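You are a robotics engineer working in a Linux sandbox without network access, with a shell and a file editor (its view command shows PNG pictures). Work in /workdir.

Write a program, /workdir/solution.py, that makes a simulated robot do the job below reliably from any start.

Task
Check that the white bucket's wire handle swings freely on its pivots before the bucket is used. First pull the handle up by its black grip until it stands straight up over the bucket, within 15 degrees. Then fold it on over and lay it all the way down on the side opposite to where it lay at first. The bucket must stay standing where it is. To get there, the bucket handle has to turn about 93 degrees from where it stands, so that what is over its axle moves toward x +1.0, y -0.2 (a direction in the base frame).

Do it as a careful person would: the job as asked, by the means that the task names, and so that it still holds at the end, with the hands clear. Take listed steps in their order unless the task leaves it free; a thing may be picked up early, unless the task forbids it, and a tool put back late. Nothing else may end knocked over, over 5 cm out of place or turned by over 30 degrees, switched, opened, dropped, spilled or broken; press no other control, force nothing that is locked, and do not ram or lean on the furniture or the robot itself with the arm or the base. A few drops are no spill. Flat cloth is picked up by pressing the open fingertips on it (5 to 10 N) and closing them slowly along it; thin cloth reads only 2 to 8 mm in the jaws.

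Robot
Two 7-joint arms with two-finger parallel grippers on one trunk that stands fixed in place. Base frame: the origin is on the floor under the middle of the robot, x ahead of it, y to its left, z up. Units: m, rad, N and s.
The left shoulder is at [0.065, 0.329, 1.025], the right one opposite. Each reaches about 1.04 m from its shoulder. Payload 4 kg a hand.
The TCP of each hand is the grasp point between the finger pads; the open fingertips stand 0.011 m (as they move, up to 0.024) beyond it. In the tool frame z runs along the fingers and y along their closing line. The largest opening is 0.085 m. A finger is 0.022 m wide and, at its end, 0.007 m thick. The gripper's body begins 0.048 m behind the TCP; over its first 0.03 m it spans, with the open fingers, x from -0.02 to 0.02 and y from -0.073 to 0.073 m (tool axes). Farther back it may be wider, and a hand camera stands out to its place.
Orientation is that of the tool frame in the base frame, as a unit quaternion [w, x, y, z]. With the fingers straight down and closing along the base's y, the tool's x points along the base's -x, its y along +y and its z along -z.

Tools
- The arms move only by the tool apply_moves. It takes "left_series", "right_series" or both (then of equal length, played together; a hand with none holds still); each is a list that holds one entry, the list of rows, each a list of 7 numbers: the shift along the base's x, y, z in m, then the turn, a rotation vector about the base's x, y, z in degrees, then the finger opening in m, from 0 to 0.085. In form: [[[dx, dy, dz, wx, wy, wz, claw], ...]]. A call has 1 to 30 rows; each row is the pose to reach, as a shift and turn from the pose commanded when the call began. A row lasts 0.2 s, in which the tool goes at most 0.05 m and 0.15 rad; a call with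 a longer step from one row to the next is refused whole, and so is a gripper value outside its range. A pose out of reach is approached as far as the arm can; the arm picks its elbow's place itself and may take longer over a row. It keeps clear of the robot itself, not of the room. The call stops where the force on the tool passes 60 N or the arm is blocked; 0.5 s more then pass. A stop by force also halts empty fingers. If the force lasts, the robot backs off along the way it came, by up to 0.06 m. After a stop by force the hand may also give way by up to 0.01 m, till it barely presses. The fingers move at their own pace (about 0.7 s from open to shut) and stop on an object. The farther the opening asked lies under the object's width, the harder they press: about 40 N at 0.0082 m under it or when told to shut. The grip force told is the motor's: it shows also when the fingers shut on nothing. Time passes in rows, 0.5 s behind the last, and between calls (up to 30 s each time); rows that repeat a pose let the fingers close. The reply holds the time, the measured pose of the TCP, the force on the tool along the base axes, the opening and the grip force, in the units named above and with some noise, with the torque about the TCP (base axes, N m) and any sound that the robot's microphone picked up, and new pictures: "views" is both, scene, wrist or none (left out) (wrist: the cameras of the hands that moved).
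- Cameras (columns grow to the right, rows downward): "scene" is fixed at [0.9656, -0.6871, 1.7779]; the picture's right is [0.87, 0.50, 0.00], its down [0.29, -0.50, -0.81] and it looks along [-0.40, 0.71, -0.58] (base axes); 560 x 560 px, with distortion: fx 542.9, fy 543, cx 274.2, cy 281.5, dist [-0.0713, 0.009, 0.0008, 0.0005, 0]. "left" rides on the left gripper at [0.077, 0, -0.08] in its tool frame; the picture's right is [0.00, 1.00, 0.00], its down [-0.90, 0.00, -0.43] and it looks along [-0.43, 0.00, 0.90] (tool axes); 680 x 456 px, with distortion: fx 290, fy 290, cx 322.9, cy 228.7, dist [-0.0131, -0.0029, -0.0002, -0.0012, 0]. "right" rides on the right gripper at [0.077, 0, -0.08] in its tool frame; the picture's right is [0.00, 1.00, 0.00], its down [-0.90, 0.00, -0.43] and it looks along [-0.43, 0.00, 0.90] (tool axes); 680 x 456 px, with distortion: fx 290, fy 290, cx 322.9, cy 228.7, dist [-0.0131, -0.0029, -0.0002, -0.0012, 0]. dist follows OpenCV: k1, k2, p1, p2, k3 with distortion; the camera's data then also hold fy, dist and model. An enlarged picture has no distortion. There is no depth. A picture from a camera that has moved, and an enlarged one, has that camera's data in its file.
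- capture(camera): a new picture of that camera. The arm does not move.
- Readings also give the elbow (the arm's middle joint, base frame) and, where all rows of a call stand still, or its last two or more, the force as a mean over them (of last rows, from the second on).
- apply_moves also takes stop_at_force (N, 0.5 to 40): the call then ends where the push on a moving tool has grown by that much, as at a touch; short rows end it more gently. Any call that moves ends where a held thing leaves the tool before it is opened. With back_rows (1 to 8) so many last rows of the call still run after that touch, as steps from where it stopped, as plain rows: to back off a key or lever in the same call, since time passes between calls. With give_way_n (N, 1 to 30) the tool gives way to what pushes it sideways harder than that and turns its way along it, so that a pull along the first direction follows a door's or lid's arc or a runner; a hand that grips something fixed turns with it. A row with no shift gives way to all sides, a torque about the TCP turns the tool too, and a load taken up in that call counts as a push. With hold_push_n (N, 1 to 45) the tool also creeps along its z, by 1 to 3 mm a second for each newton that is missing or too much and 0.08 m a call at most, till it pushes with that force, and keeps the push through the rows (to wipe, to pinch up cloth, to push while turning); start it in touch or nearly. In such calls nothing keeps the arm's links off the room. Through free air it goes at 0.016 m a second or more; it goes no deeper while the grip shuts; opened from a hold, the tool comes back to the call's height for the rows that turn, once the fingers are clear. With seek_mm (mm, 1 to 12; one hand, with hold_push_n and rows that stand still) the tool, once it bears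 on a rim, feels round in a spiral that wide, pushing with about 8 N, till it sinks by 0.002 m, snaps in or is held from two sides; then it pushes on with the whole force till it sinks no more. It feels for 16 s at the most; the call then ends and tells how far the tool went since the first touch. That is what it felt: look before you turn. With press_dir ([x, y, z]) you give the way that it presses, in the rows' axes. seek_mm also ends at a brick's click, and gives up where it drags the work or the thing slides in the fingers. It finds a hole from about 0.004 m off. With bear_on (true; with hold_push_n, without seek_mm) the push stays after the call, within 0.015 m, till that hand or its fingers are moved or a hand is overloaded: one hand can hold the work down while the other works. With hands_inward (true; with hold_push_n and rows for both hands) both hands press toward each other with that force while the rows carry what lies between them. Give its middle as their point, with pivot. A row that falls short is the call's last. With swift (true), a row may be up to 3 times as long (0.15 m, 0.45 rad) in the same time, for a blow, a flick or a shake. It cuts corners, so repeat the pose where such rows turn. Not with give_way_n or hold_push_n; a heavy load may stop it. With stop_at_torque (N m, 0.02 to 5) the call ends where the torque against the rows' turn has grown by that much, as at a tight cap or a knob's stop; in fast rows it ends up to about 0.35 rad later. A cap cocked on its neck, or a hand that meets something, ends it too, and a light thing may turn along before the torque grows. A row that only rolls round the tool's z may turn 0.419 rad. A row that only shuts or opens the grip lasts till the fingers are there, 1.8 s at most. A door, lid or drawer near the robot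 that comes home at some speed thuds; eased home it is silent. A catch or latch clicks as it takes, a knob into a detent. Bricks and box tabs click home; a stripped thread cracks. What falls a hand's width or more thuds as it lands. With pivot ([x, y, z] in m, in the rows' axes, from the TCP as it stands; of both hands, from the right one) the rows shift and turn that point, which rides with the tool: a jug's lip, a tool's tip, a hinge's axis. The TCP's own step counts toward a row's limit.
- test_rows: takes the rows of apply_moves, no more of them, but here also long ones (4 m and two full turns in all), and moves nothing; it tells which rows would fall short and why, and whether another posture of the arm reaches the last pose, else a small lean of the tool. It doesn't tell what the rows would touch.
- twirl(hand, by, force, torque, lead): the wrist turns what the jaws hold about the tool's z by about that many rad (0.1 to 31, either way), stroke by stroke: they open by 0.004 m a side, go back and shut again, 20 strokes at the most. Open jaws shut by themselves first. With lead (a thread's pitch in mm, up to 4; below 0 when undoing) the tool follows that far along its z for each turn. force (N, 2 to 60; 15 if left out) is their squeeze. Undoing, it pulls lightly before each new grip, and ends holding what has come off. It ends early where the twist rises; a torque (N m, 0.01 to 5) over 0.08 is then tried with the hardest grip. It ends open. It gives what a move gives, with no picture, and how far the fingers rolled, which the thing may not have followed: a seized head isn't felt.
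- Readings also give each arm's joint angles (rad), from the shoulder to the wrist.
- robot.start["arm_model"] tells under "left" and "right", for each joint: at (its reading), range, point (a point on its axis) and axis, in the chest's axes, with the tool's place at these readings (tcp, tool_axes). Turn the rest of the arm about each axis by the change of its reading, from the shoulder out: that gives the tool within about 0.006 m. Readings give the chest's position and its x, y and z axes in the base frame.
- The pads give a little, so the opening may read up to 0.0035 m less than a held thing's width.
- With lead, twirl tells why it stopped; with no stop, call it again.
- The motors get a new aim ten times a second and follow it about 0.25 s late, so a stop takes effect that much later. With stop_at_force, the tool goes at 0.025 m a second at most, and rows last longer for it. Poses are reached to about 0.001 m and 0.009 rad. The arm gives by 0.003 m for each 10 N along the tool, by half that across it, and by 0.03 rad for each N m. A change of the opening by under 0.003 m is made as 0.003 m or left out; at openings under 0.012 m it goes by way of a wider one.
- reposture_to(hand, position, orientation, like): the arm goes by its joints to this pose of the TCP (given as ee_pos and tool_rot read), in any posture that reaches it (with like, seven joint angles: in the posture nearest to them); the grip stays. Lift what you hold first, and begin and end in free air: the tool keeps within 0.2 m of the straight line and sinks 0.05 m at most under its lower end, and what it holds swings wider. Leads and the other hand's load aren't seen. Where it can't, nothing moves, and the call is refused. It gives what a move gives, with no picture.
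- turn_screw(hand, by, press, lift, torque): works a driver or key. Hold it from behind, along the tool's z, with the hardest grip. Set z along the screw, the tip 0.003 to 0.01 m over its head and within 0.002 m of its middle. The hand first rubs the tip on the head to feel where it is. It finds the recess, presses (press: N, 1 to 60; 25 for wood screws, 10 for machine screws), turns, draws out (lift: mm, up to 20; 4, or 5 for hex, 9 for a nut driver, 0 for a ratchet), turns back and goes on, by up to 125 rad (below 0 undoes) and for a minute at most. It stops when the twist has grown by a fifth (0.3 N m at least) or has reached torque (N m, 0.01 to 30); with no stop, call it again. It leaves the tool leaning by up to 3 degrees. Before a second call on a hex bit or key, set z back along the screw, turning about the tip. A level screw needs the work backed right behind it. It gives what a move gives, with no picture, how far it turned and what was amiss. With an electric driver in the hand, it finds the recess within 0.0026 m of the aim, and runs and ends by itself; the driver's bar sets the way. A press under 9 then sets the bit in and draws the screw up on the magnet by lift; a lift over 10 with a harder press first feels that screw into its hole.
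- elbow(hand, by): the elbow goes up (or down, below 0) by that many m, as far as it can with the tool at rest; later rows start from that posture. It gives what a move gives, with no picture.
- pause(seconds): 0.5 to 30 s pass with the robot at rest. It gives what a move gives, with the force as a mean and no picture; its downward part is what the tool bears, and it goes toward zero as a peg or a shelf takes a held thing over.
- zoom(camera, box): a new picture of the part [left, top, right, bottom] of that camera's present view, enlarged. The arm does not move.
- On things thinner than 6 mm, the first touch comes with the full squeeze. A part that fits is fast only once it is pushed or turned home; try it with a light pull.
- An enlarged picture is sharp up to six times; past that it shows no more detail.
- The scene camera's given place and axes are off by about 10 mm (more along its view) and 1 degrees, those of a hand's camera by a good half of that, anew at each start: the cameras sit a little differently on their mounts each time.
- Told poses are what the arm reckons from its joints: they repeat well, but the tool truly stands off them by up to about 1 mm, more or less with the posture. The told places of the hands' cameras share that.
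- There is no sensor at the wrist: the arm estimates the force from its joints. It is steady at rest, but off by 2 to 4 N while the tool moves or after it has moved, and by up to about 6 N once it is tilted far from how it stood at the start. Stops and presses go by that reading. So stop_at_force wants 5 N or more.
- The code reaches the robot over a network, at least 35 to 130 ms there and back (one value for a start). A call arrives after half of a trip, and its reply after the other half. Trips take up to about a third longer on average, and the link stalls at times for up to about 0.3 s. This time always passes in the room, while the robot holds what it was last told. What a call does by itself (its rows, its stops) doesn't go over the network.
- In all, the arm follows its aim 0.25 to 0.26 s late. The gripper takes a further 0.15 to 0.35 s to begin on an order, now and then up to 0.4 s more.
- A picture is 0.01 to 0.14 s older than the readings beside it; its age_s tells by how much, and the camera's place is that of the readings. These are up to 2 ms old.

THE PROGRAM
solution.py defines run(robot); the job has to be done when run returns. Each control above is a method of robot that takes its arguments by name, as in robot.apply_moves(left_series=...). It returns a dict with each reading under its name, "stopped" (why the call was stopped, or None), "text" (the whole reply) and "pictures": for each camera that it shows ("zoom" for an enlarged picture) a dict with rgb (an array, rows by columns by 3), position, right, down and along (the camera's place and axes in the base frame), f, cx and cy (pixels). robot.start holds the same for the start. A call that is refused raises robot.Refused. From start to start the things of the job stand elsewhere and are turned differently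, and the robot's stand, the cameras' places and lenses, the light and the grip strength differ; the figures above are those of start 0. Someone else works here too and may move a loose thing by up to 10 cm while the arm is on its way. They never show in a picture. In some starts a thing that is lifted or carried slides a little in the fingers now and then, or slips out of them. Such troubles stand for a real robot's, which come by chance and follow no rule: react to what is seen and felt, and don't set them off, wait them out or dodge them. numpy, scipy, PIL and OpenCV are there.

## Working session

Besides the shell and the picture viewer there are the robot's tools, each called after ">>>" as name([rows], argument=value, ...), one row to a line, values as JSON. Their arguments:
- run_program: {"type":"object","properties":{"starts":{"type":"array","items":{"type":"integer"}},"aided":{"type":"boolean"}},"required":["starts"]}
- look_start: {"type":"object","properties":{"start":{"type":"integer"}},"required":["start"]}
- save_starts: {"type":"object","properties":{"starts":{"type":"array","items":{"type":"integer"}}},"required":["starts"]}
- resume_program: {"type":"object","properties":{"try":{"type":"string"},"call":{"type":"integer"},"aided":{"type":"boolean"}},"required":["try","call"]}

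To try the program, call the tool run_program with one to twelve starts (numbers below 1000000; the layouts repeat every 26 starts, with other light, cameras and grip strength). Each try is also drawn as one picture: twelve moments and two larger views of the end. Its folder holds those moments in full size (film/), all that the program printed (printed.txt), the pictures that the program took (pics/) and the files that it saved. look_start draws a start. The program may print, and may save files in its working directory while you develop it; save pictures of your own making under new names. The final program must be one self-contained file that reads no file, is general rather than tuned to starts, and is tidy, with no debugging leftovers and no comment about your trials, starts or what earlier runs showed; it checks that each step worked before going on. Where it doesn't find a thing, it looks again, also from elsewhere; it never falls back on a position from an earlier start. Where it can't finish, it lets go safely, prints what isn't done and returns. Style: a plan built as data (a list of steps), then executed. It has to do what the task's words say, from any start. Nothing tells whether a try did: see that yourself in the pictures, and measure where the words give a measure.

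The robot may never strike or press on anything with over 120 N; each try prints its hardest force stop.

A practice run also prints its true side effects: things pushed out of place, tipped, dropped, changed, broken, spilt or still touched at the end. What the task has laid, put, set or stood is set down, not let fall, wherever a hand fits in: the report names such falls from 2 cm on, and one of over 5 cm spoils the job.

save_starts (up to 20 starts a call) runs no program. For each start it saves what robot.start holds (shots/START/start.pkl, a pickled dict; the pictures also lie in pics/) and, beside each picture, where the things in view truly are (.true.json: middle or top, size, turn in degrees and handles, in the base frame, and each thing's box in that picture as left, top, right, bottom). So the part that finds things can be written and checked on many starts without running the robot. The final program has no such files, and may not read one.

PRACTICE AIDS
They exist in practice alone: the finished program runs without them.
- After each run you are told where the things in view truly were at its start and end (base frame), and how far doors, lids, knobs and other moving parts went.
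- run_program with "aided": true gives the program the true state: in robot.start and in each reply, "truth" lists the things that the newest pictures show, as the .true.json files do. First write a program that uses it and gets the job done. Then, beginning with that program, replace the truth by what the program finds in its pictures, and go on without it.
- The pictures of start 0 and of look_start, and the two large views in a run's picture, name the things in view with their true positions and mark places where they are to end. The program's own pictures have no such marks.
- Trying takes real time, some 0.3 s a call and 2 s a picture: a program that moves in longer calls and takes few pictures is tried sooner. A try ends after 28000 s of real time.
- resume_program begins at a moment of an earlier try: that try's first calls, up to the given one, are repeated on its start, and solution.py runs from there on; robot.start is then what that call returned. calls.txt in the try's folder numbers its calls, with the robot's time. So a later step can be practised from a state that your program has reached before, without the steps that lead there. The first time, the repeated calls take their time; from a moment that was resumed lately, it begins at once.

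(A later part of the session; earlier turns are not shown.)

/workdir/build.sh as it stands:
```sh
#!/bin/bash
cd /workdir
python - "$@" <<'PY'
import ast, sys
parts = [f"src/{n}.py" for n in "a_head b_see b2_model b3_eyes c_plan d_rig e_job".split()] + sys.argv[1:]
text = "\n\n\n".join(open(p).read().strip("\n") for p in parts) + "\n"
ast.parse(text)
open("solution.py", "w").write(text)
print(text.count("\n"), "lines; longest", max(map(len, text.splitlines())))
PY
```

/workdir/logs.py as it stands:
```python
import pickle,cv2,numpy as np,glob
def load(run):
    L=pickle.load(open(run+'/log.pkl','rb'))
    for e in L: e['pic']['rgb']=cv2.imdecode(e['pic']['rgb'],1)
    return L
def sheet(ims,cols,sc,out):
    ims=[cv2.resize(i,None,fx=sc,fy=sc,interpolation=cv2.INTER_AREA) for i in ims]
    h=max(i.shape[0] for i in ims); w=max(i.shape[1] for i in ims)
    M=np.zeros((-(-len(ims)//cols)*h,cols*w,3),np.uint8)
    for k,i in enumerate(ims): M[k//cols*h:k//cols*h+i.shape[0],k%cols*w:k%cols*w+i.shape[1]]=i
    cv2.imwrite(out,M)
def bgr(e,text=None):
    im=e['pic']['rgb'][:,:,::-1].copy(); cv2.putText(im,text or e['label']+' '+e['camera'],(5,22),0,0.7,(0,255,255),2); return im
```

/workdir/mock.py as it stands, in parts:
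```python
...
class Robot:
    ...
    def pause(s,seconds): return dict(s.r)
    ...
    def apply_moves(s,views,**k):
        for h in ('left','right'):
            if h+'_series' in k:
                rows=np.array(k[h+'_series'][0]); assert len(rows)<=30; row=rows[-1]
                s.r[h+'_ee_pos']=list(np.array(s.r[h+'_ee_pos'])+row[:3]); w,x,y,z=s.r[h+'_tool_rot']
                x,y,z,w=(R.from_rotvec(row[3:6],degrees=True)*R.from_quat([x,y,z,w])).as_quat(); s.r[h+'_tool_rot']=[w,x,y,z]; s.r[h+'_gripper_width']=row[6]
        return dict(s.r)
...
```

>>> run_program(starts=[2054,2055,2056,2057,2058,2059,2060,2061,2062,2063,2064,2076], aided=true)

```text
start 2054: the program ran to its end; ended at 182 s after 71 calls; force stops 0; side effects: none; picture: runs/032_start2054/film.png
truly, at the start (base frame, m): bucket handle middle [0.639, 0.037, 1.138], turned to 93.0 degrees (shut 93.0, open -93.0); bucket middle [0.768, 0.006, 1.032], turned -104.0 degrees
truly, at the end (base frame, m): bucket handle middle [0.891, -0.029, 1.138], turned to -93.0 degrees (shut 93.0, open -93.0); bucket middle [0.763, 0.006, 1.032], turned -105.0 degrees; vibrating plate middle [1.02, -0.36, 0.989], slid to 0.0 (shut -0.002, open 0.005)
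truly, parts that move: bucket handle turns from 93 (shut) to -93 (open) degrees: 93 at the start, -93 to 93 on the way, -93 at the end; vibrating plate slides from -2 (shut) to 5 (open) mm: 0 at the start, 0 to 0 on the way, 0 at the end
FAULT survey off 12 along
survey   t41 err 0.6 1.6 0.3 h-0.1 a -3/-3.0 moved 0 0 0 tilt 0 0.86 0.86 0.90 0.89 0.97
Could not bring the hands up to the bucket: the bucket isn't where it was seen.
survey   t92 err 0.9 1.3 -0.3 h-0.1 a -3/-3.0 moved 0 0 0 tilt 0 0.88 0.87 0.87 0.89 0.90 1.00 ['left', 0, 26, 1] ['right', -1, 48, 22]
approach t118 err 0.4 -0.6 0.5 h-0.3 a -3/-3.0 moved 0 0 0 tilt 0 0.89 0.91 0.91 ['left', 0, 26, 1] ['right', -1, 48, 22]
take_gri t121 err 0.5 -0.8 0.5 h-0.3 a -3/-3.0 moved 0 0 0 tilt 0 0.94
take_gri t129 err 0.5 -0.8 0.5 h0.1 a 42/41.9 moved 0 0 0 tilt 0 0.92
   pinch 90.0 0.02 4.7
stand_up t141 err 0.1 -1.4 0.5 h0.1 a 90/89.6 moved -3 0 0 tilt 0 0.93
   STOP stopped in row 15 (left hand): the held thing left the tool; the comma
   pinch 158.0 0.02 5.4
hand_ove t155 err 0.2 -1.2 0.5 h-0.6 a 158/159.1 moved -2 -4 0 tilt 0 0.80
hand_ove t162 err 0.8 -1.9 0.5 h0.6 a 158/152.1 moved -3 -2 0 tilt 0 0.83
   angle 152.0 0.91
lay_down t182 err 0.1 -0.7 0.5 h1.5 a 183/183.0 moved -5 0 0 tilt 0 0.89
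   angle 183.0 0.92
Done: the handle stood upright and now lies on the other side.

start 2055: the program ran to its end; ended at 135 s after 60 calls; force stops 0; side effects: none; picture: runs/032_start2055/film.png
truly, at the start (base frame, m): bucket handle middle [0.535, 0.029, 1.138], turned to 93.0 degrees (shut 93.0, open -93.0); bucket middle [0.666, 0.011, 1.032], turned -98.0 degrees
truly, at the end (base frame, m): bucket handle middle [0.791, -0.004, 1.138], turned to -93.0 degrees (shut 93.0, open -93.0); bucket middle [0.659, 0.008, 1.032], turned -95.0 degrees
truly, parts that move: bucket handle turns from 93 (shut) to -93 (open) degrees: 93 at the start, -93 to 93 on the way, -93 at the end; vibrating plate slides from -2 (shut) to 5 (open) mm: 0 at the start, 0 to 0 on the way, 0 at the end; vibrator switch turns from 0 (shut) to 50 (open) degrees: -0 at the start, -0 to -0 on the way, -0 at the end; finishing drawer slides from 0 (shut) to 360 (open) mm: 0 at the start, 0 to 0 on the way, 0 at the end
FAULT survey off -7 along
survey   t37 err -0.5 1.4 0.0 h0.1 a -3/-3.0 moved 0 0 0 tilt 0 0.78 0.76 0.82 0.88 1.00
approach t70 err -0.1 0.6 -0.3 h-0.1 a -3/-3.0 moved 0 0 0 tilt 0 0.83 0.85 0.85 ['right', 0, 26, -1] ['left', 1, 55, 22]
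take_gri t73 err -0.2 0.3 -0.3 h-0.1 a -3/-3.0 moved 0 0 0 tilt 0 0.84
take_gri t81 err -0.3 0.5 -0.3 h-0.1 a 42/41.4 moved 0 0 0 tilt 0 0.79
   pinch 90.0 0.0199 3.3
stand_up t92 err -0.0 0.1 -0.3 h-0.1 a 90/89.0 moved -2 1 0 tilt 0 0.77
   STOP stopped in row 10 (right hand): the held thing left the tool; the comm
   pinch 158.0 0.0199 2.5
hand_ove t108 err 0.3 0.1 -0.3 h-1.3 a 158/158.4 moved -3 0 0 tilt 0 0.79
hand_ove t114 err -0.8 0.6 -0.3 h-1.8 a 158/152.2 moved -4 -2 0 tilt 0 0.74
   angle 152.0 0.75
lay_down t135 err 0.1 -0.2 -0.3 h-2.9 a 183/183.0 moved -7 -3 0 tilt 0 0.79
   angle 183.0 0.53
Done: the handle stood upright and now lies on the other side.

start 2056: the program ran to its end; ended at 162 s after 70 calls; force stops 0; side effects: none; picture: runs/032_start2056/film.png
truly, at the start (base frame, m): bucket handle middle [0.605, -0.054, 1.138], turned to 93.0 degrees (shut 93.0, open -93.0); bucket middle [0.716, 0.018, 1.032], turned -57.0 degrees
truly, at the end (base frame, m): bucket handle middle [0.825, 0.088, 1.138], turned to -93.0 degrees (shut 93.0, open -93.0); bucket middle [0.715, 0.014, 1.032], turned -56.0 degrees
truly, parts that move: bucket handle turns from 93 (shut) to -93 (open) degrees: 93 at the start, -93 to 93 on the way, -93 at the end; finishing drawer slides from 0 (shut) to 360 (open) mm: 0 at the start, 0 to 0 on the way, 0 at the end
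FAULT survey off 70 side
survey   t33 err 1.2 0.1 1.0 h0.1 a -3/-3.0 moved 0 0 0 tilt 0 0.92 0.92 0.88 0.89 0.87
Could not bring the hands up to the bucket: the bucket isn't where it was seen.
survey   t74 err 1.9 0.1 0.5 h-0.1 a -3/-3.0 moved 0 0 0 tilt 0 0.22 0.90 0.90 0.85 0.90 0.97 ['right', 30, 26, 1] ['left', 1, 48, 35]
approach t99 err 0.3 0.4 0.0 h0.1 a -3/-3.0 moved 0 0 0 tilt 0 0.90 0.89 0.93 ['right', -15, 26, -1] ['left', 1, 48, 35]
take_gri t102 err 0.3 0.5 0.0 h0.1 a -3/-3.0 moved 0 0 0 tilt 0 0.93
take_gri t110 err 0.1 -0.2 0.0 h0.4 a 42/41.7 moved 0 0 0 tilt 0 0.85
   pinch 90.0 0.0204 5.2
stand_up t120 err -0.3 0.4 0.0 h0.4 a 90/89.2 moved -1 -1 0 tilt 0 0.90
   pinch 158.0 0.02 4.8
hand_ove t136 err 0.2 0.5 0.0 h0.1 a 158/158.8 moved 0 -3 0 tilt 0 0.78
hand_ove t142 err 0.2 0.3 0.0 h-0.5 a 158/152.2 moved 0 -4 0 tilt 0 0.81
   angle 151.5 0.98
lay_down t161 err 0.4 -0.1 0.0 h-0.8 a 183/183.0 moved -1 -4 0 tilt 0 0.87
   angle 183.0 0.86
Done: the handle stood upright and now lies on the other side.

start 2057: the program ran to its end; ended at 216 s after 101 calls; force stops 0; side effects: none; picture: runs/032_start2057/film.png
truly, at the start (base frame, m): bucket handle middle [0.541, 0.152, 1.138], turned to 93.0 degrees (shut 93.0, open -93.0); bucket middle [0.662, 0.098, 1.032], turned -114.0 degrees
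truly, at the end (base frame, m): bucket handle middle [0.739, 0.061, 1.138], turned to -93.0 degrees (shut 93.0, open -93.0); bucket middle [0.62, 0.119, 1.032], turned -116.0 degrees
truly, parts that move: bucket handle turns from 93 (shut) to -93 (open) degrees: 93 at the start, -93 to 93 on the way, -93 at the end; vibrating plate slides from -2 (shut) to 5 (open) mm: 0 at the start, 0 to 0 on the way, 0 at the end; vibrator switch turns from 0 (shut) to 50 (open) degrees: -0 at the start, -0 to -0 on the way, -0 at the end
FAULT slip at 65
survey   t34 err -2.5 -0.1 0.7 h-0.1 a -3/-3.0 moved 0 0 0 tilt 0 0.83 0.82 0.81 0.81 0.92
approach t64 err -0.7 -0.2 0.1 h-0.1 a -3/-3.0 moved 0 0 0 tilt 0 0.91 0.90 0.89 ['left', -42, 26, 1] ['right', -1, 48, 35]
take_gri t67 err -0.3 0.1 0.1 h-0.1 a -3/-3.0 moved 0 0 0 tilt 0 0.90
take_gri t75 err 0.4 0.0 0.1 h-0.1 a 42/41.4 moved 0 0 0 tilt 0 0.91
   pinch 65 0.0205 3.3
Could not take the handle by its grip: the grip isn't in the fingers.
survey   t123 err -0.9 1.4 -0.1 h0.1 a -3/-3.0 moved -34 20 0 tilt 0 0.84 0.86 0.70 0.79 0.96 ['left', -42, 26, 1] ['right', -1, 48, 35]
approach t153 err -0.7 -0.3 -0.3 h0.0 a -3/-3.0 moved -34 20 0 tilt 0 0.93 0.92 0.92 ['left', -42, 26, 1] ['right', -1, 48, 35]
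take_gri t156 err -0.4 -0.3 -0.3 h0.0 a -3/-3.0 moved -34 20 0 tilt 0 0.93
take_gri t164 err -0.4 -0.3 -0.3 h-0.1 a 42/41.7 moved -34 20 0 tilt 0 0.92
   pinch 90.0 0.0205 5.4
stand_up t175 err -0.6 -0.5 -0.3 h-0.1 a 90/89.4 moved -38 21 0 tilt 0 0.89
   STOP stopped in row 10 (left hand): the held thing left the tool; the comma
   pinch 158.0 0.0195 3.3
hand_ove t189 err -1.4 -0.8 -0.3 h1.9 a 158/159.0 moved -41 20 0 tilt 0 0.80
hand_ove t196 err -0.9 -0.5 -0.3 h2.0 a 158/153.0 moved -42 21 0 tilt 0 0.86
hand_ove t196 err -1.0 -0.4 -0.3 h2.0 a 158/153.0 moved -42 21 0 tilt 0 0.44 0.87
   angle 150.5 0.46
lay_down t216 err -0.9 -0.1 -0.3 h2.6 a 183/183.0 moved -42 21 0 tilt 0 0.91
   angle 183.0 0.96
Done: the handle stood upright and now lies on the other side.

start 2058: the program ran to its end; ended at 156 s after 59 calls; force stops 0; side effects: none; picture: runs/032_start2058/film.png
truly, at the start (base frame, m): bucket handle middle [0.621, 0.036, 1.138], turned to 93.0 degrees (shut 93.0, open -93.0); bucket middle [0.753, 0.044, 1.032], turned -87.0 degrees
truly, at the end (base frame, m): bucket handle middle [0.883, 0.052, 1.138], turned to -93.0 degrees (shut 93.0, open -93.0); bucket middle [0.75, 0.044, 1.032], turned -87.0 degrees
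truly, parts that move: bucket handle turns from 93 (shut) to -93 (open) degrees: 93 at the start, -93 to 93 on the way, -93 at the end
FAULT slip at 120
survey   t34 err -0.2 0.9 0.1 h-0.1 a -3/-3.0 moved 0 0 0 tilt 0 0.85 0.85 0.90 0.87 0.98
Could not bring the hands up to the bucket: the left arm refused a move: it found no way there; nothing moved.
survey   t60 err 0.3 -1.1 0.0 h-0.4 a -3/-3.0 moved 0 0 0 tilt 0 0.82 0.84 0.89 0.88 0.98 ['right', 15, 26, -1] ['left', 1, 55, 22]
approach t84 err 0.0 -0.3 -0.7 h-0.2 a -3/-3.0 moved 0 0 0 tilt 0 0.86 0.81 0.85 ['right', 15, 26, -1] ['left', 1, 55, 22]
take_gri t88 err -0.0 -0.3 -0.7 h-0.2 a -3/-3.0 moved 0 0 0 tilt 0 0.85
take_gri t96 err 0.2 -0.2 -0.7 h0.2 a 42/41.3 moved 0 0 0 tilt 0 0.81
   pinch 90.0 0.0204 3.8
stand_up t107 err -0.3 -0.5 -0.7 h0.2 a 90/89.5 moved -3 0 0 tilt 0 0.84
   pinch 120 0.02 3.2
Could not stand the handle upright: the grip isn't in the fingers.
survey   t151 err -1.3 0.1 0.6 h-5.1 a 183/183.0 moved -3 0 0 tilt 0 0.83 0.84 0.85 0.82 0.97 ['right', 15, 26, -1] ['left', 1, 55, 22]
Done: the handle stood upright and now lies on the other side.

start 2059: the program ran to its end; ended at 219 s after 97 calls; force stops 0; side effects: none; picture: runs/032_start2059/film.png
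truly, at the start (base frame, m): bucket handle middle [0.633, -0.065, 1.138], turned to 93.0 degrees (shut 93.0, open -93.0); bucket middle [0.763, -0.039, 1.032], turned -78.0 degrees
truly, at the end (base frame, m): bucket handle middle [0.872, -0.015, 1.138], turned to -93.0 degrees (shut 93.0, open -93.0); bucket middle [0.743, -0.047, 1.032], turned -76.0 degrees
truly, parts that move: bucket handle turns from 93 (shut) to -93 (open) degrees: 93 at the start, -93 to 93 on the way, -93 at the end; finishing drawer slides from 0 (shut) to 360 (open) mm: 0 at the start, 0 to 0 on the way, 0 at the end; vibrating plate slides from -2 (shut) to 5 (open) mm: 0 at the start, 0 to 0 on the way, 0 at the end
FAULT loose at 70
survey   t36 err 0.4 0.9 -0.5 h-0.1 a -3/-3.0 moved 0 0 0 tilt 0 0.84 0.85 0.84 0.85 0.84
approach t68 err -0.7 0.3 -0.6 h0.0 a -3/-3.0 moved 0 0 0 tilt 0 0.86 0.86 0.86 ['right', 0, 26, -1] ['left', 1, 48, 22]
take_gri t71 err -2.0 -0.5 -0.6 h0.0 a -3/-3.0 moved 0 0 0 tilt 0 0.90
take_gri t79 err -0.9 -0.5 -0.6 h-0.1 a 42/41.5 moved 0 0 0 tilt 0 0.84
   pinch 70 0.0204 3.1
Could not take the handle by its grip: (injected loose).
survey   t123 err -0.4 0.8 -0.1 h0.2 a -3/-3.0 moved -16 -4 0 tilt 0 0.84 0.84 0.85 0.83 0.85 ['right', 0, 26, -1] ['left', 1, 48, 22]
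approach t153 err -1.3 -0.1 -0.1 h0.1 a -3/-3.0 moved -16 -4 0 tilt 0 0.86 0.86 0.87 ['right', -15, 26, -1] ['left', 1, 55, 35]
take_gri t156 err -1.6 -0.6 -0.1 h0.1 a -3/-3.0 moved -16 -4 0 tilt 0 0.88
take_gri t165 err -1.3 -0.7 -0.1 h-0.1 a 42/41.9 moved -16 -4 0 tilt 0 0.85
   pinch 90.0 0.0204 2.5
stand_up t177 err -1.3 -0.3 -0.1 h-0.1 a 90/90.0 moved -20 -5 0 tilt 0 0.84
   STOP stopped in row 14 (right hand): the held thing left the tool; the comm
   pinch 158.0 0.0204 1.6
hand_ove t191 err -1.6 -0.6 -0.1 h-0.0 a 158/159.1 moved -18 -5 0 tilt 0 0.66
hand_ove t198 err -1.0 -0.3 -0.1 h-0.5 a 158/150.7 moved -18 -7 0 tilt 0 0.81
   angle 150.5 0.93
lay_down t218 err -0.5 0.1 -0.1 h-1.6 a 183/183.0 moved -20 -8 0 tilt 0 0.83
   angle 182.0 0.76
Done: the handle stood upright and now lies on the other side.

start 2060: the program ran to its end; ended at 132 s after 51 calls; force stops 0; side effects: none; picture: runs/032_start2060/film.png
truly, at the start (base frame, m): bucket handle middle [0.749, 0.256, 1.138], turned to 93.0 degrees (shut 93.0, open -93.0); bucket middle [0.776, 0.126, 1.032], turned -168.0 degrees
truly, at the end (base frame, m): bucket handle middle [0.801, -0.007, 1.138], turned to -93.0 degrees (shut 93.0, open -93.0); bucket middle [0.777, 0.123, 1.032], turned -170.0 degrees
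truly, parts that move: bucket handle turns from 93 (shut) to -93 (open) degrees: 93 at the start, -93 to 93 on the way, -93 at the end
FAULT loose at 130
survey   t30 err 0.4 2.5 0.7 h0.1 a -3/-3.0 moved 0 0 0 tilt 0 0.88 0.87 0.88 0.88 1.00
approach t64 err -1.1 0.2 0.2 h-0.6 a -3/-3.0 moved 0 0 0 tilt 0 0.84 0.90 0.88 ['left', 15, 26, 1] ['right', -1, 48, 35]
take_gri t67 err -0.9 0.0 0.2 h-0.6 a -3/-3.0 moved 0 0 0 tilt 0 0.87
take_gri t76 err -0.8 0.1 0.2 h-0.5 a 42/41.9 moved 0 0 0 tilt 0 0.87
   pinch 90.0 0.0204 4.0
stand_up t88 err -1.0 -0.4 0.2 h-0.5 a 90/90.2 moved -1 2 0 tilt 0 0.86
   pinch 130 0.0204 3.6
Could not stand the handle upright: (injected loose).
survey   t126 err 0.7 0.8 0.6 h-0.2 a 183/183.0 moved 1 -3 0 tilt 0 0.88 0.88 0.76 0.84 0.97 ['left', 15, 26, 1] ['right', -1, 48, 35]
Done: the handle stood upright and now lies on the other side.

start 2061: the program ran to its end; ended at 186 s after 86 calls; force stops 0; side effects: none; picture: runs/032_start2061/film.png
truly, at the start (base frame, m): bucket handle middle [0.608, 0.043, 1.138], turned to 93.0 degrees (shut 93.0, open -93.0); bucket middle [0.722, 0.111, 1.032], turned -59.0 degrees
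truly, at the end (base frame, m): bucket handle middle [0.843, 0.186, 1.138], turned to -93.0 degrees (shut 93.0, open -93.0); bucket middle [0.73, 0.115, 1.032], turned -58.0 degrees
truly, parts that move: bucket handle turns from 93 (shut) to -93 (open) degrees: 93 at the start, -93 to 93 on the way, -93 at the end
FAULT approach off -30
survey   t32 err -1.7 -0.8 -0.3 h-0.1 a -3/-3.0 moved 0 0 0 tilt 0 0.87 0.88 0.90 0.89 0.99
approach t63 err -0.6 -0.3 -0.1 h0.1 a -3/-3.0 moved 0 0 0 tilt 0 0.86 0.91 0.92 ['right', 0, 14, -1] ['left', 1, 48, 35]
take_gri t66 err -0.8 1.3 -0.1 h-0.2 a -3/-3.0 moved 16 10 0 tilt 0 0.93
Could not take the handle by its grip: the bucket has moved.
survey   t92 err 1.5 -0.9 -0.3 h-0.0 a -3/-3.0 moved 16 10 0 tilt 0 0.91 0.91 0.86 0.91 0.99 ['right', 0, 14, -1] ['left', 1, 48, 35]
approach t121 err -0.4 -0.5 -0.1 h-0.0 a -3/-3.0 moved 16 10 0 tilt 0 0.86 0.92 0.92 ['right', 0, 14, -1] ['left', 1, 48, 35]
take_gri t123 err -0.6 -0.2 -0.1 h-0.0 a -3/-3.0 moved 16 10 0 tilt 0 0.92
take_gri t131 err -0.8 0.3 -0.1 h0.4 a 42/42.0 moved 16 10 0 tilt 0 0.88
   pinch 90.0 0.0204 4.5
stand_up t142 err -1.1 0.0 -0.1 h0.4 a 90/88.9 moved 14 9 0 tilt 0 0.82
   STOP stopped in row 14 (right hand): the held thing left the tool; the comm
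   pinch 158.0 0.02 4.4
hand_ove t158 err -1.1 0.3 -0.1 h0.2 a 158/157.7 moved 11 7 0 tilt 0 0.90
hand_ove t166 err -1.9 1.8 -0.1 h0.4 a 158/150.9 moved 10 6 0 tilt 0 0.93
   angle 151.0 0.97
lay_down t185 err 0.1 -0.3 -0.1 h-1.2 a 183/183.0 moved 8 4 0 tilt 0 0.83
   angle 183.0 0.90
Done: the handle stood upright and now lies on the other side.

start 2062: the program ran to its end; ended at 301 s after 144 calls; force stops 0; side effects: none; picture: runs/032_start2062/film.png
truly, at the start (base frame, m): bucket handle middle [0.619, -0.01, 1.138], turned to 93.0 degrees (shut 93.0, open -93.0); bucket middle [0.748, -0.04, 1.032], turned -103.0 degrees
truly, at the end (base frame, m): bucket handle middle [0.874, -0.07, 1.138], turned to -93.0 degrees (shut 93.0, open -93.0); bucket middle [0.745, -0.037, 1.032], turned -104.0 degrees; vibrating plate middle [0.97, -0.36, 0.989], slid to 0.0 (shut -0.002, open 0.005)
truly, parts that move: bucket handle turns from 93 (shut) to -93 (open) degrees: 93 at the start, -93 to 93 on the way, -93 at the end; vibrating plate slides from -2 (shut) to 5 (open) mm: 0 at the start, 0 to 0 on the way, 0 at the end; vibrator switch turns from 0 (shut) to 50 (open) degrees: -0 at the start, -0 to -0 on the way, -0 at the end; vibration dial turns from 0 (shut) to 120 (open) degrees: 0 at the start, 0 to 0 on the way, 0 at the end; finishing drawer slides from 0 (shut) to 360 (open) mm: 0 at the start, 0 to 0 on the way, 0 at the end
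FAULT fail while pinched
survey   t29 err -1.5 3.2 0.5 h-0.1 a -3/-3.0 moved 0 0 0 tilt 0 0.85 0.85 0.79 0.78 0.86
approach t63 err -0.6 -0.9 -0.2 h-0.4 a -3/-3.0 moved 0 0 0 tilt 0 0.89 0.89 0.89 ['left', 0, 26, 1] ['right', -1, 48, 22]
take_gri t66 err -0.8 -1.1 -0.2 h-0.4 a -3/-3.0 moved 0 0 0 tilt 0 0.90
take_gri t74 err -0.3 -0.8 -0.2 h-0.2 a 42/41.5 moved 0 0 0 tilt 0 0.87
Could not take the handle by its grip: (injected).
   pinch 42.0 0.0204 4.2
survey   t110 err -0.2 0.6 0.2 h0.0 a -3/-3.0 moved -13 3 0 tilt 0 0.86 0.85 0.86 0.78 0.87 ['left', 0, 26, 1] ['right', -1, 48, 22]
approach t137 err -0.4 -0.9 0.0 h-0.2 a -3/-3.0 moved -13 3 0 tilt 0 0.89 0.90 0.90 ['left', 0, 26, 1] ['right', -1, 48, 22]
take_gri t140 err -1.1 -0.7 0.0 h-0.2 a -3/-3.0 moved -13 3 0 tilt 0 0.91
take_gri t148 err -0.7 -0.5 0.0 h-0.6 a 42/41.9 moved -13 3 0 tilt 0 0.90
   pinch 90.0 0.0204 43.2
stand_up t159 err -6.5 -1.9 -4.0 h-0.6 a 90/72.5 moved 27 -6 4 tilt 1 0.56
   pinch 90.0 0.0204 43.0
Could not stand the handle upright: the pictures don't show the bucket standing where it should.
   pinch 42.0 0.0204 43.0
survey   t202 err 0.3 -0.1 0.1 h0.6 a -3/-3.0 moved 1 -2 0 tilt 0 0.36 0.48 0.84 0.83 0.80 0.77 0.83 ['left', 0, 26, 1] ['right', -1, 48, 22]
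approach t237 err -0.3 -0.5 -0.2 h0.1 a -3/-3.0 moved 1 -2 0 tilt 0 0.89 0.89 0.89 ['left', 0, 26, 1] ['right', -1, 48, 22]
take_gri t240 err -0.4 0.1 -0.2 h0.1 a -3/-3.0 moved 1 -2 0 tilt 0 0.89
take_gri t248 err -0.3 0.4 -0.2 h0.3 a 42/41.6 moved 1 -2 0 tilt 0 0.88
   STOP stopped in row 5 (left hand): the held thing left the tool; the comman
   pinch 90.0 0.0204 7.3
stand_up t260 err 0.1 -0.4 -0.2 h0.3 a 90/88.8 moved 0 0 0 tilt 0 0.87
   STOP stopped in row 22 (left hand): the held thing left the tool; the comma
   pinch 158.0 0.02 6.2
hand_ove t276 err -0.8 -0.7 -0.2 h-0.6 a 158/158.2 moved 0 -1 0 tilt 0 0.65
hand_ove t282 err -1.6 -0.0 -0.2 h-0.1 a 158/152.7 moved -1 1 0 tilt 0 0.74
   angle 152.0 0.85
lay_down t301 err -0.5 -1.1 -0.2 h1.3 a 183/183.0 moved -3 3 0 tilt 0 0.86
   angle 183.0 0.89
Done: the handle stood upright and now lies on the other side.

start 2063: the program ran to its end; ended at 191 s after 86 calls; force stops 0; side effects: none; picture: runs/032_start2063/film.png
truly, at the start (base frame, m): bucket handle middle [0.609, 0.057, 1.138], turned to 93.0 degrees (shut 93.0, open -93.0); bucket middle [0.74, 0.038, 1.032], turned -98.0 degrees
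truly, at the end (base frame, m): bucket handle middle [0.867, 0.016, 1.138], turned to -93.0 degrees (shut 93.0, open -93.0); bucket middle [0.737, 0.039, 1.032], turned -100.0 degrees; vibrating plate middle [0.97, -0.31, 0.989], slid to 0.0 (shut -0.002, open 0.005); vibrator switch middle [0.875, -0.32, 0.929], turned to -0.0 degrees (shut 0.0, open 50.0)
truly, parts that move: bucket handle turns from 93 (shut) to -93 (open) degrees: 93 at the start, -93 to 93 on the way, -93 at the end; vibrating plate slides from -2 (shut) to 5 (open) mm: 0 at the start, 0 to 0 on the way, 0 at the end; vibrator switch turns from 0 (shut) to 50 (open) degrees: -0 at the start, -0 to -0 on the way, -0 at the end
FAULT approach off 10 side
survey   t34 err -0.6 0.0 1.8 h0.2 a -3/-3.0 moved 0 0 0 tilt 0 0.93 0.93 0.89 0.89 0.89
approach t68 err -0.5 -0.4 1.4 h-0.1 a -3/-3.0 moved 0 0 0 tilt 0 0.90 0.90 0.89 ['left', 15, 26, 1] ['right', -1, 55, 35]
take_gri t71 err -0.6 -0.4 1.4 h-0.1 a -3/-3.0 moved 0 0 0 tilt 0 0.93
Could not take the handle by its grip: the bucket has moved.
survey   t98 err -0.1 -0.6 1.0 h0.0 a -3/-3.0 moved 0 0 0 tilt 0 0.94 0.95 0.89 0.92 0.89 ['left', 15, 26, 1] ['right', -1, 55, 35]
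approach t127 err -0.3 -0.9 1.2 h-0.2 a -3/-3.0 moved 0 0 0 tilt 0 0.91 0.92 0.90 ['left', 15, 26, 1] ['right', -1, 55, 35]
take_gri t131 err 0.3 -0.8 1.2 h-0.2 a -3/-3.0 moved 0 0 0 tilt 0 0.95
take_gri t139 err 0.6 -0.7 1.2 h-0.5 a 42/41.7 moved 0 0 0 tilt 0 0.89
   pinch 90.0 0.0205 4.8
stand_up t150 err 1.0 -0.7 1.2 h-0.5 a 90/90.1 moved -3 0 0 tilt 0 0.91
   STOP stopped in row 18 (left hand): the held thing left the tool; the comma
   pinch 158.0 0.02 3.8
hand_ove t165 err -0.1 -1.5 1.2 h0.4 a 158/158.4 moved -1 0 0 tilt 0 0.86
hand_ove t171 err 0.9 -1.8 1.2 h0.6 a 158/150.9 moved -2 0 0 tilt 0 0.78
   angle 150.5 0.94
lay_down t190 err -0.4 -1.4 1.2 h1.5 a 183/183.0 moved -3 1 0 tilt 0 0.89
   angle 183.0 0.88
Done: the handle stood upright and now lies on the other side.

start 2064: the program ran to its end; ended at 228 s after 103 calls; force stops 0; side effects: none; picture: runs/032_start2064/film.png
truly, at the start (base frame, m): bucket handle middle [0.682, -0.184, 1.138], turned to 93.0 degrees (shut 93.0, open -93.0); bucket middle [0.726, -0.059, 1.032], turned -20.0 degrees
truly, at the end (base frame, m): bucket handle middle [0.766, 0.053, 1.138], turned to -93.0 degrees (shut 93.0, open -93.0); bucket middle [0.723, -0.073, 1.032], turned -19.0 degrees
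truly, parts that move: bucket handle turns from 93 (shut) to -93 (open) degrees: 93 at the start, -93 to 93 on the way, -93 at the end; vibrating plate slides from -2 (shut) to 5 (open) mm: 0 at the start, 0 to 0 on the way, 0 at the end
FAULT fail after fold
survey   t31 err 0.8 1.4 0.2 h0.1 a -3/-3.0 moved 0 0 0 tilt 0 0.85 0.86 0.85 0.86 0.99
approach t60 err -0.1 -0.5 0.0 h0.4 a -3/-3.0 moved 0 0 0 tilt 0 0.81 0.87 0.88 ['right', 0, 26, -1] ['left', 1, 48, 35]
take_gri t63 err -0.2 -0.7 0.0 h0.4 a -3/-3.0 moved 0 0 0 tilt 0 0.87
take_gri t71 err 0.1 -0.4 0.0 h-0.1 a 42/41.8 moved 0 0 0 tilt 0 0.79
   pinch 90.0 0.0204 2.7
stand_up t82 err -0.5 -0.8 0.0 h-0.1 a 90/89.3 moved 0 -1 0 tilt 0 0.81
   pinch 158.0 0.0204 2.7
Could not fold the handle over: (injected).
   pinch 42.0 0.0204 2.2
survey   t134 err 1.2 0.4 -0.8 h0.2 a -3/-3.0 moved -3 -9 0 tilt 0 0.88 0.90 0.87 0.87 0.97 ['right', 0, 26, -1] ['left', 1, 48, 35]
approach t164 err -0.6 -0.2 0.4 h0.2 a -3/-3.0 moved -3 -9 0 tilt 0 0.80 0.82 0.86 ['right', 0, 26, -1] ['left', 1, 48, 35]
take_gri t167 err -0.8 -0.5 0.4 h0.2 a -3/-3.0 moved -3 -9 0 tilt 0 0.88
take_gri t175 err -0.2 -0.5 0.4 h0.1 a 42/41.9 moved -4 -9 0 tilt 0 0.79
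   pinch 90.0 0.0204 2.5
stand_up t187 err -0.7 -0.2 0.4 h0.1 a 90/90.5 moved -5 -13 0 tilt 0 0.81
   STOP stopped in row 15 (right hand): the held thing left the tool; the comm
   pinch 158.0 0.0204 1.5
hand_ove t201 err 0.1 -0.1 0.4 h0.8 a 158/158.7 moved -5 -11 0 tilt 0 0.82
hand_ove t208 err -0.0 0.2 0.4 h-0.3 a 158/152.2 moved -3 -13 0 tilt 0 0.83
   angle 152.0 0.98
lay_down t227 err -0.3 -0.0 0.4 h-0.6 a 183/183.0 moved -3 -14 0 tilt 0 0.78
   angle 183.0 0.90
Done: the handle stood upright and now lies on the other side.

start 2076: the program ran to its end; ended at 208 s after 96 calls; force stops 0; side effects: none; picture: runs/032_start2076/film.png
truly, at the start (base frame, m): bucket handle middle [0.58, 0.05, 1.138], turned to 93.0 degrees (shut 93.0, open -93.0); bucket middle [0.712, 0.033, 1.032], turned -97.0 degrees
truly, at the end (base frame, m): bucket handle middle [0.822, 0.024, 1.138], turned to -93.0 degrees (shut 93.0, open -93.0); bucket middle [0.69, 0.032, 1.032], turned -94.0 degrees
truly, parts that move: bucket handle turns from 93 (shut) to -93 (open) degrees: 93 at the start, -93 to 93 on the way, -93 at the end
FAULT loose at 50
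survey   t34 err -0.2 1.6 -0.2 h0.0 a -3/-3.0 moved 0 0 0 tilt 0 0.79 0.79 0.87 0.89 1.00
approach t67 err -0.2 0.4 -0.4 h-0.2 a -3/-3.0 moved 0 0 0 tilt 0 0.89 0.90 0.89 ['left', 15, 26, 1] ['right', -1, 55, 35]
take_gri t70 err -0.4 0.4 -0.4 h-0.2 a -3/-3.0 moved 0 0 0 tilt 0 0.92
take_gri t78 err -0.1 0.2 -0.4 h-0.5 a 42/41.4 moved 0 0 0 tilt 0 0.88
   pinch 50 0.0204 3.0
Could not take the handle by its grip: (injected loose).
survey   t117 err -0.7 0.8 -0.1 h-0.1 a -3/-3.0 moved -17 1 0 tilt 0 0.87 0.87 0.86 0.90 1.00 ['left', 15, 26, 1] ['right', -1, 55, 35]
approach t148 err -0.9 0.5 0.0 h0.0 a -3/-3.0 moved -17 1 0 tilt 0 0.84 0.84 0.86 ['right', 0, 26, -1] ['left', 1, 55, 22]
take_gri t151 err -1.0 0.6 0.0 h0.0 a -3/-3.0 moved -17 1 0 tilt 0 0.84
take_gri t159 err -0.9 0.6 0.0 h0.3 a 42/41.9 moved -17 1 0 tilt 0 0.81
   pinch 90.0 0.0204 2.7
stand_up t170 err -0.5 1.1 0.0 h0.3 a 90/89.7 moved -20 1 0 tilt 0 0.81
   pinch 158.0 0.0204 2.2
hand_ove t183 err -0.4 1.4 0.0 h-0.4 a 158/158.8 moved -18 1 0 tilt 0 0.68
hand_ove t189 err -0.2 1.1 0.0 h-0.5 a 158/150.2 moved -19 1 0 tilt 0 0.67
   angle 150.0 0.98
lay_down t208 err -0.8 0.8 0.0 h-1.9 a 183/183.0 moved -22 -1 0 tilt 0 0.82
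   angle 183.0 0.88
Done: the handle stood upright and now lies on the other side.
```

```bash
cd /workdir && cut -c1-220 runs/032_start2062/calls.txt | sed -n 28,100p; python - <<'EOF'
exec(open('vis.py').read())
L=load('runs/032_start2062')
for e in L:
    if e['camera']=='left':
        r=e['reading']; print(e['label'],r['clock'],r['left_gripper_width'],r['left_finger_force'],r['left_contact_force'],round(e['angle'],1),r.get('text','')[:0])
EOF
```

```text
28 72.5 s apply_moves
29 73.5 s apply_moves
30 73.6 s capture
31 73.6 s capture
32 73.7 s capture
33 77.6 s apply_moves
34 79.3 s apply_moves
35 80.3 s apply_moves
36 82.7 s apply_moves
37 85.3 s apply_moves
38 86.0 s apply_moves
39 88.8 s apply_moves
40 91.4 s apply_moves
41 91.5 s capture
42 104.9 s reposture_to
43 109.7 s reposture_to
44 109.8 s capture
45 114.4 s capture
46 115.2 s capture
47 124.7 s reposture_to
48 132.8 s reposture_to
49 132.9 s capture
50 132.9 s capture
51 133.0 s capture
52 134.9 s apply_moves
53 134.9 s capture
54 135.0 s capture
55 135.1 s capture
56 136.7 s apply_moves
57 136.8 s capture
58 136.8 s capture
59 137.0 s capture
60 139.7 s apply_moves
61 139.8 s capture
62 139.8 s capture
63 139.9 s capture
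64 146.6 s apply_moves
65 147.5 s apply_moves
66 147.6 s capture
67 147.7 s capture
68 147.7 s capture
69 151.6 s apply_moves
70 153.9 s apply_moves
71 158.8 s apply_moves
72 158.9 s capture
73 158.9 s capture
74 159.0 s capture
75 161.0 s apply_moves
76 161.1 s capture
77 161.2 s capture
78 161.3 s capture
79 161.4 s capture
80 161.5 s capture
81 161.6 s capture
82 166.5 s apply_moves
83 169.6 s apply_moves
84 172.2 s apply_moves
85 172.9 s apply_moves
86 175.5 s apply_moves
87 178.3 s apply_moves
88 178.3 s capture
89 196.0 s reposture_to
90 202.5 s reposture_to
91 202.6 s capture
92 207.2 s capture
93 208.1 s capture
94 219.2 s reposture_to
95 233.0 s reposture_to
96 233.1 s capture
97 233.2 s capture
98 233.2 s capture
99 235.3 s apply_moves
100 235.4 s capture
learn_mounts 1.8 0.0853 0.1 [0.0, -1.1, -2.8] -3.0 
survey 29.3 0.0853 0.1 [-0.7, -1.1, -1.6] -3.0 
approach 58.9 0.0853 0.1 [-1.0, -3.9, -2.3] -3.0 
approach 61.0 0.0853 0.1 [-0.3, -3.2, -2.1] -3.0 
approach 62.7 0.0853 0.0 [-1.2, -2.7, -1.7] -3.0 
take_grip 65.7 0.0853 0.0 [-1.7, -2.5, -2.8] -3.0 
take_grip 73.5 0.0853 0.1 [-3.1, -3.4, -3.5] 41.5 
survey 109.7 0.0848 0.0 [-0.5, -1.6, -2.9] -3.0 
approach 132.8 0.0848 0.0 [-0.2, -4.8, -2.7] -3.0 
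approach 134.9 0.0848 0.0 [-1.2, -4.1, -0.8] -3.0 
approach 136.7 0.0848 0.1 [0.8, -2.6, -2.8] -3.0 
take_grip 139.7 0.0848 0.1 [-1.5, -3.7, -3.2] -3.0 
take_grip 147.5 0.0853 0.1 [-1.2, -3.8, -4.2] 41.9 
stand_upright 158.8 0.0204 43.2 [-0.4, -3.6, -7.9] 72.5 
stand_upright 161.0 0.0204 43.0 [-1.4, -2.8, -6.8] 74.2 
stand_upright 161.0 0.0204 43.0 [-1.4, -2.8, -6.8] 74.2 
survey 202.5 0.0853 0.1 [-1.5, -0.7, -3.2] -3.0 
approach 233.0 0.0853 0.1 [-0.5, -3.2, -2.8] -3.0 
approach 235.3 0.0853 0.1 [-1.0, -3.1, -1.9] -3.0 
approach 237.3 0.0853 0.0 [0.6, -3.1, -3.4] -3.0 
take_grip 240.3 0.0853 0.2 [-1.8, -2.8, -2.7] -3.0 
take_grip 248.2 0.0853 0.2 [-2.0, -3.4, -3.5] 41.6 
stand_upright 259.8 0.0204 7.3 [-0.9, -2.9, -2.2] 88.8 
hand_over 275.5 0.0467 0.1 [-1.3, -3.4, -3.7] 158.2 
hand_over 281.7 0.0464 0.0 [-1.2, -3.9, -2.7] 152.7 
lay_down 300.9 0.0853 0.1 [0.2, -2.4, -0.3] 183.0 
```

```bash
cd /workdir && grep -h "pinch 90" runs/*/printed.txt | awk '{print $4}' | sort -n | tr '\n' ' '; echo; grep -l -E "pinch [0-9.]+ [0-9.]+ [1-9][0-9]\." runs/*/printed.txt; echo; for r in runs/00[1-9]* runs/01[0-3]*; do echo "== $r: $(wc -l < $r/printed.txt) lines"; done; grep -rn -i "pinch" src_v3/*.py exp.py | head -20
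```

```text
1.5 2.0 2.2 2.2 2.4 2.5 2.5 2.7 2.7 2.7 2.8 2.9 2.9 2.9 3.0 3.0 3.0 3.0 3.1 3.1 3.2 3.3 3.3 3.3 3.3 3.3 3.4 3.4 3.4 3.4 3.4 3.6 3.6 3.7 3.7 3.7 3.8 3.8 3.8 3.8 3.8 3.8 3.8 3.8 4.0 4.0 4.0 4.0 4.1 4.1 4.1 4.2 4.2 4.3 4.3 4.3 4.3 4.3 4.4 4.5 4.5 4.5 4.5 4.5 4.5 4.5 4.5 4.5 4.7 4.7 4.8 4.8 4.8 4.8 4.9 5.0 5.1 5.1 5.2 5.2 5.3 5.4 5.4 5.4 5.4 5.4 5.8 7.3 7.5 8.3 8.4 43.0 43.2 
runs/032_start2062/printed.txt

== runs/003_start3: 152 lines
== runs/004_start3: 15 lines
== runs/005_start4: 11 lines
== runs/006_start4: 10 lines
== runs/007_start4: 25 lines
== runs/008_start4: 18 lines
== runs/009_start4: 10 lines
== runs/010_start4: 29 lines
== runs/011_start4: 22 lines
== runs/012_start0: 15 lines
== runs/012_start1: 15 lines
== runs/013_start0: 16 lines
== runs/013_start1: 16 lines
src_v3/a_head.py:3:One hand (the carrier) pinches the black grip lightly, so that it can turn between the pads,
src_v3/a_head.py:39:OPEN, LOOSE, PINCH = 0.085, 0.046, 0.019
src_v3/c_plan.py:46:    def holding(self, bucket, angle, opening=PINCH):
src_v3/d_rig.py:23:        return (PINCH + 0.0005 < self.reading[f"{hand}_gripper_width"] < 2 * GRIP_RADIUS + 0.004
src_v3/d_rig.py:40:        if goal.opening == PINCH and not self.holds_grip(hand):
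src_v3/e_job.py:184:        """Lower a pinched handle to its first rest again."""
src_v3/x_dev.py:73:wrap(Job, "turn_to", lambda job, _, a: print("   pinch", a, *[job.rig.reading[job.carry.hand + k] for k in ("_gripper_width", "_finger_force")]))
```

```bash
cd /workdir && python - <<'EOF'
import glob,re
# duration of the pinch call = the apply_moves right after the ~3.9 s narrowing call
out=[]
for r in sorted(glob.glob('runs/02[0-9]*')+glob.glob('runs/03*')):
    try: L=[l.split() for l in open(r+'/calls.txt')]
    except: continue
    L=[(float(l[1]),l[3]) for l in L if len(l)>3 and l[2]=='s']
    for i in range(3,len(L)-2):
        if L[i-1][1]=='capture' and L[i][1]==L[i+1][1]=='apply_moves' and 3.6<L[i][0]-L[i-1][0]<4.6 and L[i-4][1]=='apply_moves' and L[i-5][1]=='apply_moves' and L[i-4][0]-L[i-5][0]<1.5:
            out.append((r[5:],round(L[i+1][0]-L[i][0],1)))
print(len(out)); print([o for o in out if o[1]>1.95]); print(sorted(o[1] for o in out))
EOF
```

```text
69
[('025_start19', 2.3), ('025_start24', 2.2), ('025_start6', 2.2), ('028_start1041', 2.3), ('028_start1042', 2.3), ('028_start1047', 2.3), ('028_start1048', 2.4), ('028_start1050', 2.2), ('030_start2016', 2.3), ('030_start2020', 2.3), ('030_start2022', 2.3), ('030_start2024', 2.3), ('031_start1043', 2.3), ('031_start2028', 2.8), ('031_start2030', 2.3), ('031_start2034', 2.3), ('032_start2054', 2.6), ('032_start2059', 2.4), ('032_start2060', 2.4), ('032_start2062', 2.3), ('032_start2062', 2.4), ('032_start2064', 2.3)]
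[1.7, 1.7, 1.7, 1.7, 1.7, 1.7, 1.7, 1.7, 1.7, 1.7, 1.7, 1.7, 1.7, 1.7, 1.7, 1.7, 1.8, 1.8, 1.8, 1.8, 1.8, 1.8, 1.8, 1.8, 1.8, 1.8, 1.8, 1.8, 1.8, 1.8, 1.8, 1.8, 1.8, 1.8, 1.8, 1.8, 1.8, 1.8, 1.8, 1.8, 1.8, 1.8, 1.8, 1.8, 1.8, 1.8, 1.9, 2.2, 2.2, 2.2, 2.3, 2.3, 2.3, 2.3, 2.3, 2.3, 2.3, 2.3, 2.3, 2.3, 2.3, 2.3, 2.3, 2.4, 2.4, 2.4, 2.4, 2.6, 2.8]
```

```bash
cd /workdir && cat > src/z_exp.py <<'EOF'
def run(robot):
    hand = "left"
    def show(tag, r):
        print(tag, r["clock"], r[hand + "_gripper_width"], r[hand + "_finger_force"], r[hand + "_contact_force"], r.get("stopped"))
    def still(opening, n):
        return robot.apply_moves(views="none", left_series=[[[0, 0, 0, 0, 0, 0, opening]] * n])
    show("start", robot.start); print(robot.start.get("text"))
    r = still(0.019, 6); show("pinch", r); print(r["text"])
    r = robot.pause(seconds=1.0); show("pause", r)
    for k in range(14):
        r = still(0.026, 5); show("open", r)
        r = still(0.019, 6); show("pinch", r)
EOF
./build.sh src/z_exp.py
```

```text
1004 lines; longest 131
```

>>> resume_program(try="032_start2062", call=69, aided=true)

```text
start 2062: the program ran to its end; ended at 211 s after 30 calls; force stops 0; side effects: pail/bail is still touched; picture: runs/033_start2062/film.png
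truly, at the start (base frame, m): bucket handle middle [0.619, -0.01, 1.138], turned to 93.0 degrees (shut 93.0, open -93.0); bucket middle [0.748, -0.04, 1.032], turned -103.0 degrees
truly, at the end (base frame, m): bucket handle middle [0.618, -0.012, 1.236], turned to 46.7 degrees (shut 93.0, open -93.0); bucket middle [0.712, -0.032, 1.032], turned -102.0 degrees; vibrating plate middle [0.97, -0.36, 0.989], slid to 0.0 (shut -0.002, open 0.005)
truly, parts that move: bucket handle turns from 93 (shut) to -93 (open) degrees: 93 at the start, 46.4 to 93 on the way, 46.7 at the end; vibrating plate slides from -2 (shut) to 5 (open) mm: 0 at the start, 0 to 0 on the way, 0 at the end; finishing drawer slides from 0 (shut) to 360 (open) mm: 0 at the start, 0 to 0 on the way, 0 at the end
.52, 0.909, -1.028, 1.127, -0.202]
right_elbow: [0.254, -0.473, 1.3691]
left joints allow a turn about the tool's z of: [4.014, -4.538]
chest position: [-0.0, -0.0, 1.0247]
chest axes: [[1.0, 0.0, 0.0], [0.0, 1.0, 0.0], [0.0, 0.0, 1.0]]
pinch 153.1 0.0204 4.9 [-0.4, -4.2, -5.1] None
clock: 153.1
left_ee_pos: [0.6196, -0.0107, 1.245]
left_tool_rot: [0.554, 0.556, 0.439, 0.438]
left_contact_force: [-0.4, -4.2, -5.1]
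left_mean force: [-0.3, -4.31, -4.89]
left_wrist_torque: [-0.05, -0.65, 0.64]
left_gripper_width: 0.0204
left_finger_force: 4.9
left_joint angles: [0.29, 0.361, -0.67, 1.894, -0.848, -0.988, -0.731]
left_elbow: [0.201, 0.2951, 1.42]
right_ee_pos: [0.753, -0.2942, 1.3497]
right_tool_rot: [-0.605, 0.724, -0.255, 0.214]
right_contact_force: [1.6, 3.8, -1.3]
right_mean force: [1.67, 3.89, -1.34]
right_wrist_torque: [-0.23, 0.23, 0.45]
right_gripper_width: 0.0853
right_finger_force: 0.0
right_joint angles: [-0.611, 0.618, -0.52, 0.909, -1.028, 1.127, -0.202]
right_elbow: [0.254, -0.473, 1.3691]
left joints allow a turn about the tool's z of: [4.014, -4.538]
chest position: [0.0001, -0.0, 1.0247]
chest axes: [[1.0, 0.0, -0.0001], [0.0, 1.0, 0.0], [0.0001, 0.0, 1.0]]
pause 154.7 0.0204 5.1 [-0.9, -4.2, -4.1] None
open 156.4 0.026 0.1 [-0.9, -4.0, -3.8] None
pinch 158.6 0.0204 4.5 [-0.3, -3.8, -3.9] None
open 160.5 0.026 0.3 [-1.1, -3.8, -3.4] None
pinch 162.7 0.0204 4.0 [-0.6, -3.7, -4.3] None
open 164.6 0.026 0.3 [-0.6, -4.1, -3.4] None
pinch 166.6 0.02 3.7 [0.4, -4.8, -4.2] None
open 168.5 0.026 0.9 [-0.2, -5.3, -3.3] None
pinch 170.5 0.02 4.0 [0.9, -5.9, -4.6] None
open 172.4 0.026 0.1 [-0.1, -5.6, -3.4] None
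pinch 174.6 0.02 3.2 [0.4, -5.9, -4.2] None
open 176.5 0.026 0.2 [-0.3, -4.8, -3.2] None
pinch 178.7 0.02 3.6 [0.1, -4.1, -4.6] None
open 180.4 0.026 0.1 [-0.2, -4.3, -2.6] None
pinch 182.6 0.02 3.3 [-0.7, -3.9, -1.9] None
open 184.8 0.0256 0.5 [-1.9, -3.2, -1.9] None
pinch 186.9 0.02 3.8 [-0.5, -3.5, -3.2] None
open 188.7 0.0256 0.0 [-1.6, -3.3, -2.5] None
pinch 190.6 0.02 3.6 [-1.1, -3.6, -3.1] None
open 192.4 0.0256 0.0 [-1.9, -3.6, -2.4] None
pinch 194.7 0.02 4.2 [-0.5, -4.1, -3.4] None
open 196.7 0.0256 0.3 [-0.8, -2.1, -2.9] None
pinch 198.8 0.02 4.1 [0.0, -2.8, -4.5] None
open 200.6 0.0256 0.0 [-0.9, -2.8, -3.6] None
pinch 202.7 0.02 4.1 [0.0, -3.3, -4.1] None
open 204.7 0.0256 0.4 [-0.8, -3.2, -3.2] None
pinch 206.8 0.02 4.4 [0.1, -3.3, -4.3] None
open 208.8 0.0256 0.0 [-1.2, -4.5, -4.4] None
pinch 210.9 0.02 3.7 [-0.3, -4.5, -5.1] None
```

```bash
cd /workdir && cat > src/z_exp.py <<'EOF'
def run(robot):
    hand = "left"
    def show(tag, r):
        print(tag, r["clock"], r[hand + "_gripper_width"], r[hand + "_finger_force"], r[hand + "_contact_force"], r.get("stopped"))
    def still(opening, n):
        return robot.apply_moves(views="none", left_series=[[[0, 0, 0, 0, 0, 0, opening]] * n])
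    show("start", robot.start); print(robot.start.get("text")[:500])
    r = robot.pause(seconds=1.0); show("pause", r)
    r = still(0.019, 4); show("same", r)
    r = still(0.026, 5); show("open", r)
    r = still(0.019, 6); show("pinch", r)
EOF
./build.sh src/z_exp.py
```

```text
1003 lines; longest 131
```

>>> resume_program(try="032_start2062", call=70, aided=true)

```text
start 2062: the program ran to its end; ended at 160 s after 4 calls; force stops 0; side effects: pail/bail is still touched; picture: runs/034_start2062/film.png
truly, at the start (base frame, m): bucket handle middle [0.619, -0.01, 1.138], turned to 93.0 degrees (shut 93.0, open -93.0); bucket middle [0.748, -0.04, 1.032], turned -103.0 degrees
truly, at the end (base frame, m): bucket handle middle [0.634, -0.014, 1.234], turned to 48.0 degrees (shut 93.0, open -93.0); bucket middle [0.73, -0.036, 1.032], turned -103.0 degrees; vibrating plate middle [0.97, -0.36, 0.989], slid to 0.0 (shut -0.002, open 0.005)
truly, parts that move: bucket handle turns from 93 (shut) to -93 (open) degrees: 93 at the start, 47.6 to 93 on the way, 48 at the end; vibrating plate slides from -2 (shut) to 5 (open) mm: 0 at the start, 0 to 0 on the way, 0 at the end
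start 152.9 0.0204 5.2 [-1.8, -3.9, -1.9] None
clock: 152.9
left_ee_pos: [0.6185, -0.0104, 1.2426]
left_tool_rot: [0.555, 0.555, 0.438, 0.438]
left_contact_force: [-1.8, -3.9, -1.9]
left_mean force: [-1.56, -3.72, -2.15]
left_wrist_torque: [-0.02, -0.67, 0.61]
left_gripper_width: 0.0204
left_finger_force: 5.2
left_joint angles: [0.291, 0.365, -0.67, 1.901, -0.84, -0.998, -0.74]
left_elbow: [0.2021, 0.2939, 1.419]
right_ee_pos: [0.7526, -0.2941, 1.3497]
right_tool_rot: [-0.605, 0.724, -0.255, 0.214]
right_contact_force: [1.6, 3.9, -1.3]
right
pause 154.4 0.0204 4.8 [-1.8, -4.0, -1.9] None
same 155.8 0.0204 5.3 [-1.7, -4.0, -2.0] None
open 157.6 0.026 0.0 [0.5, -3.4, -3.6] None
pinch 159.7 0.0204 4.2 [0.1, -3.8, -3.3] None
```

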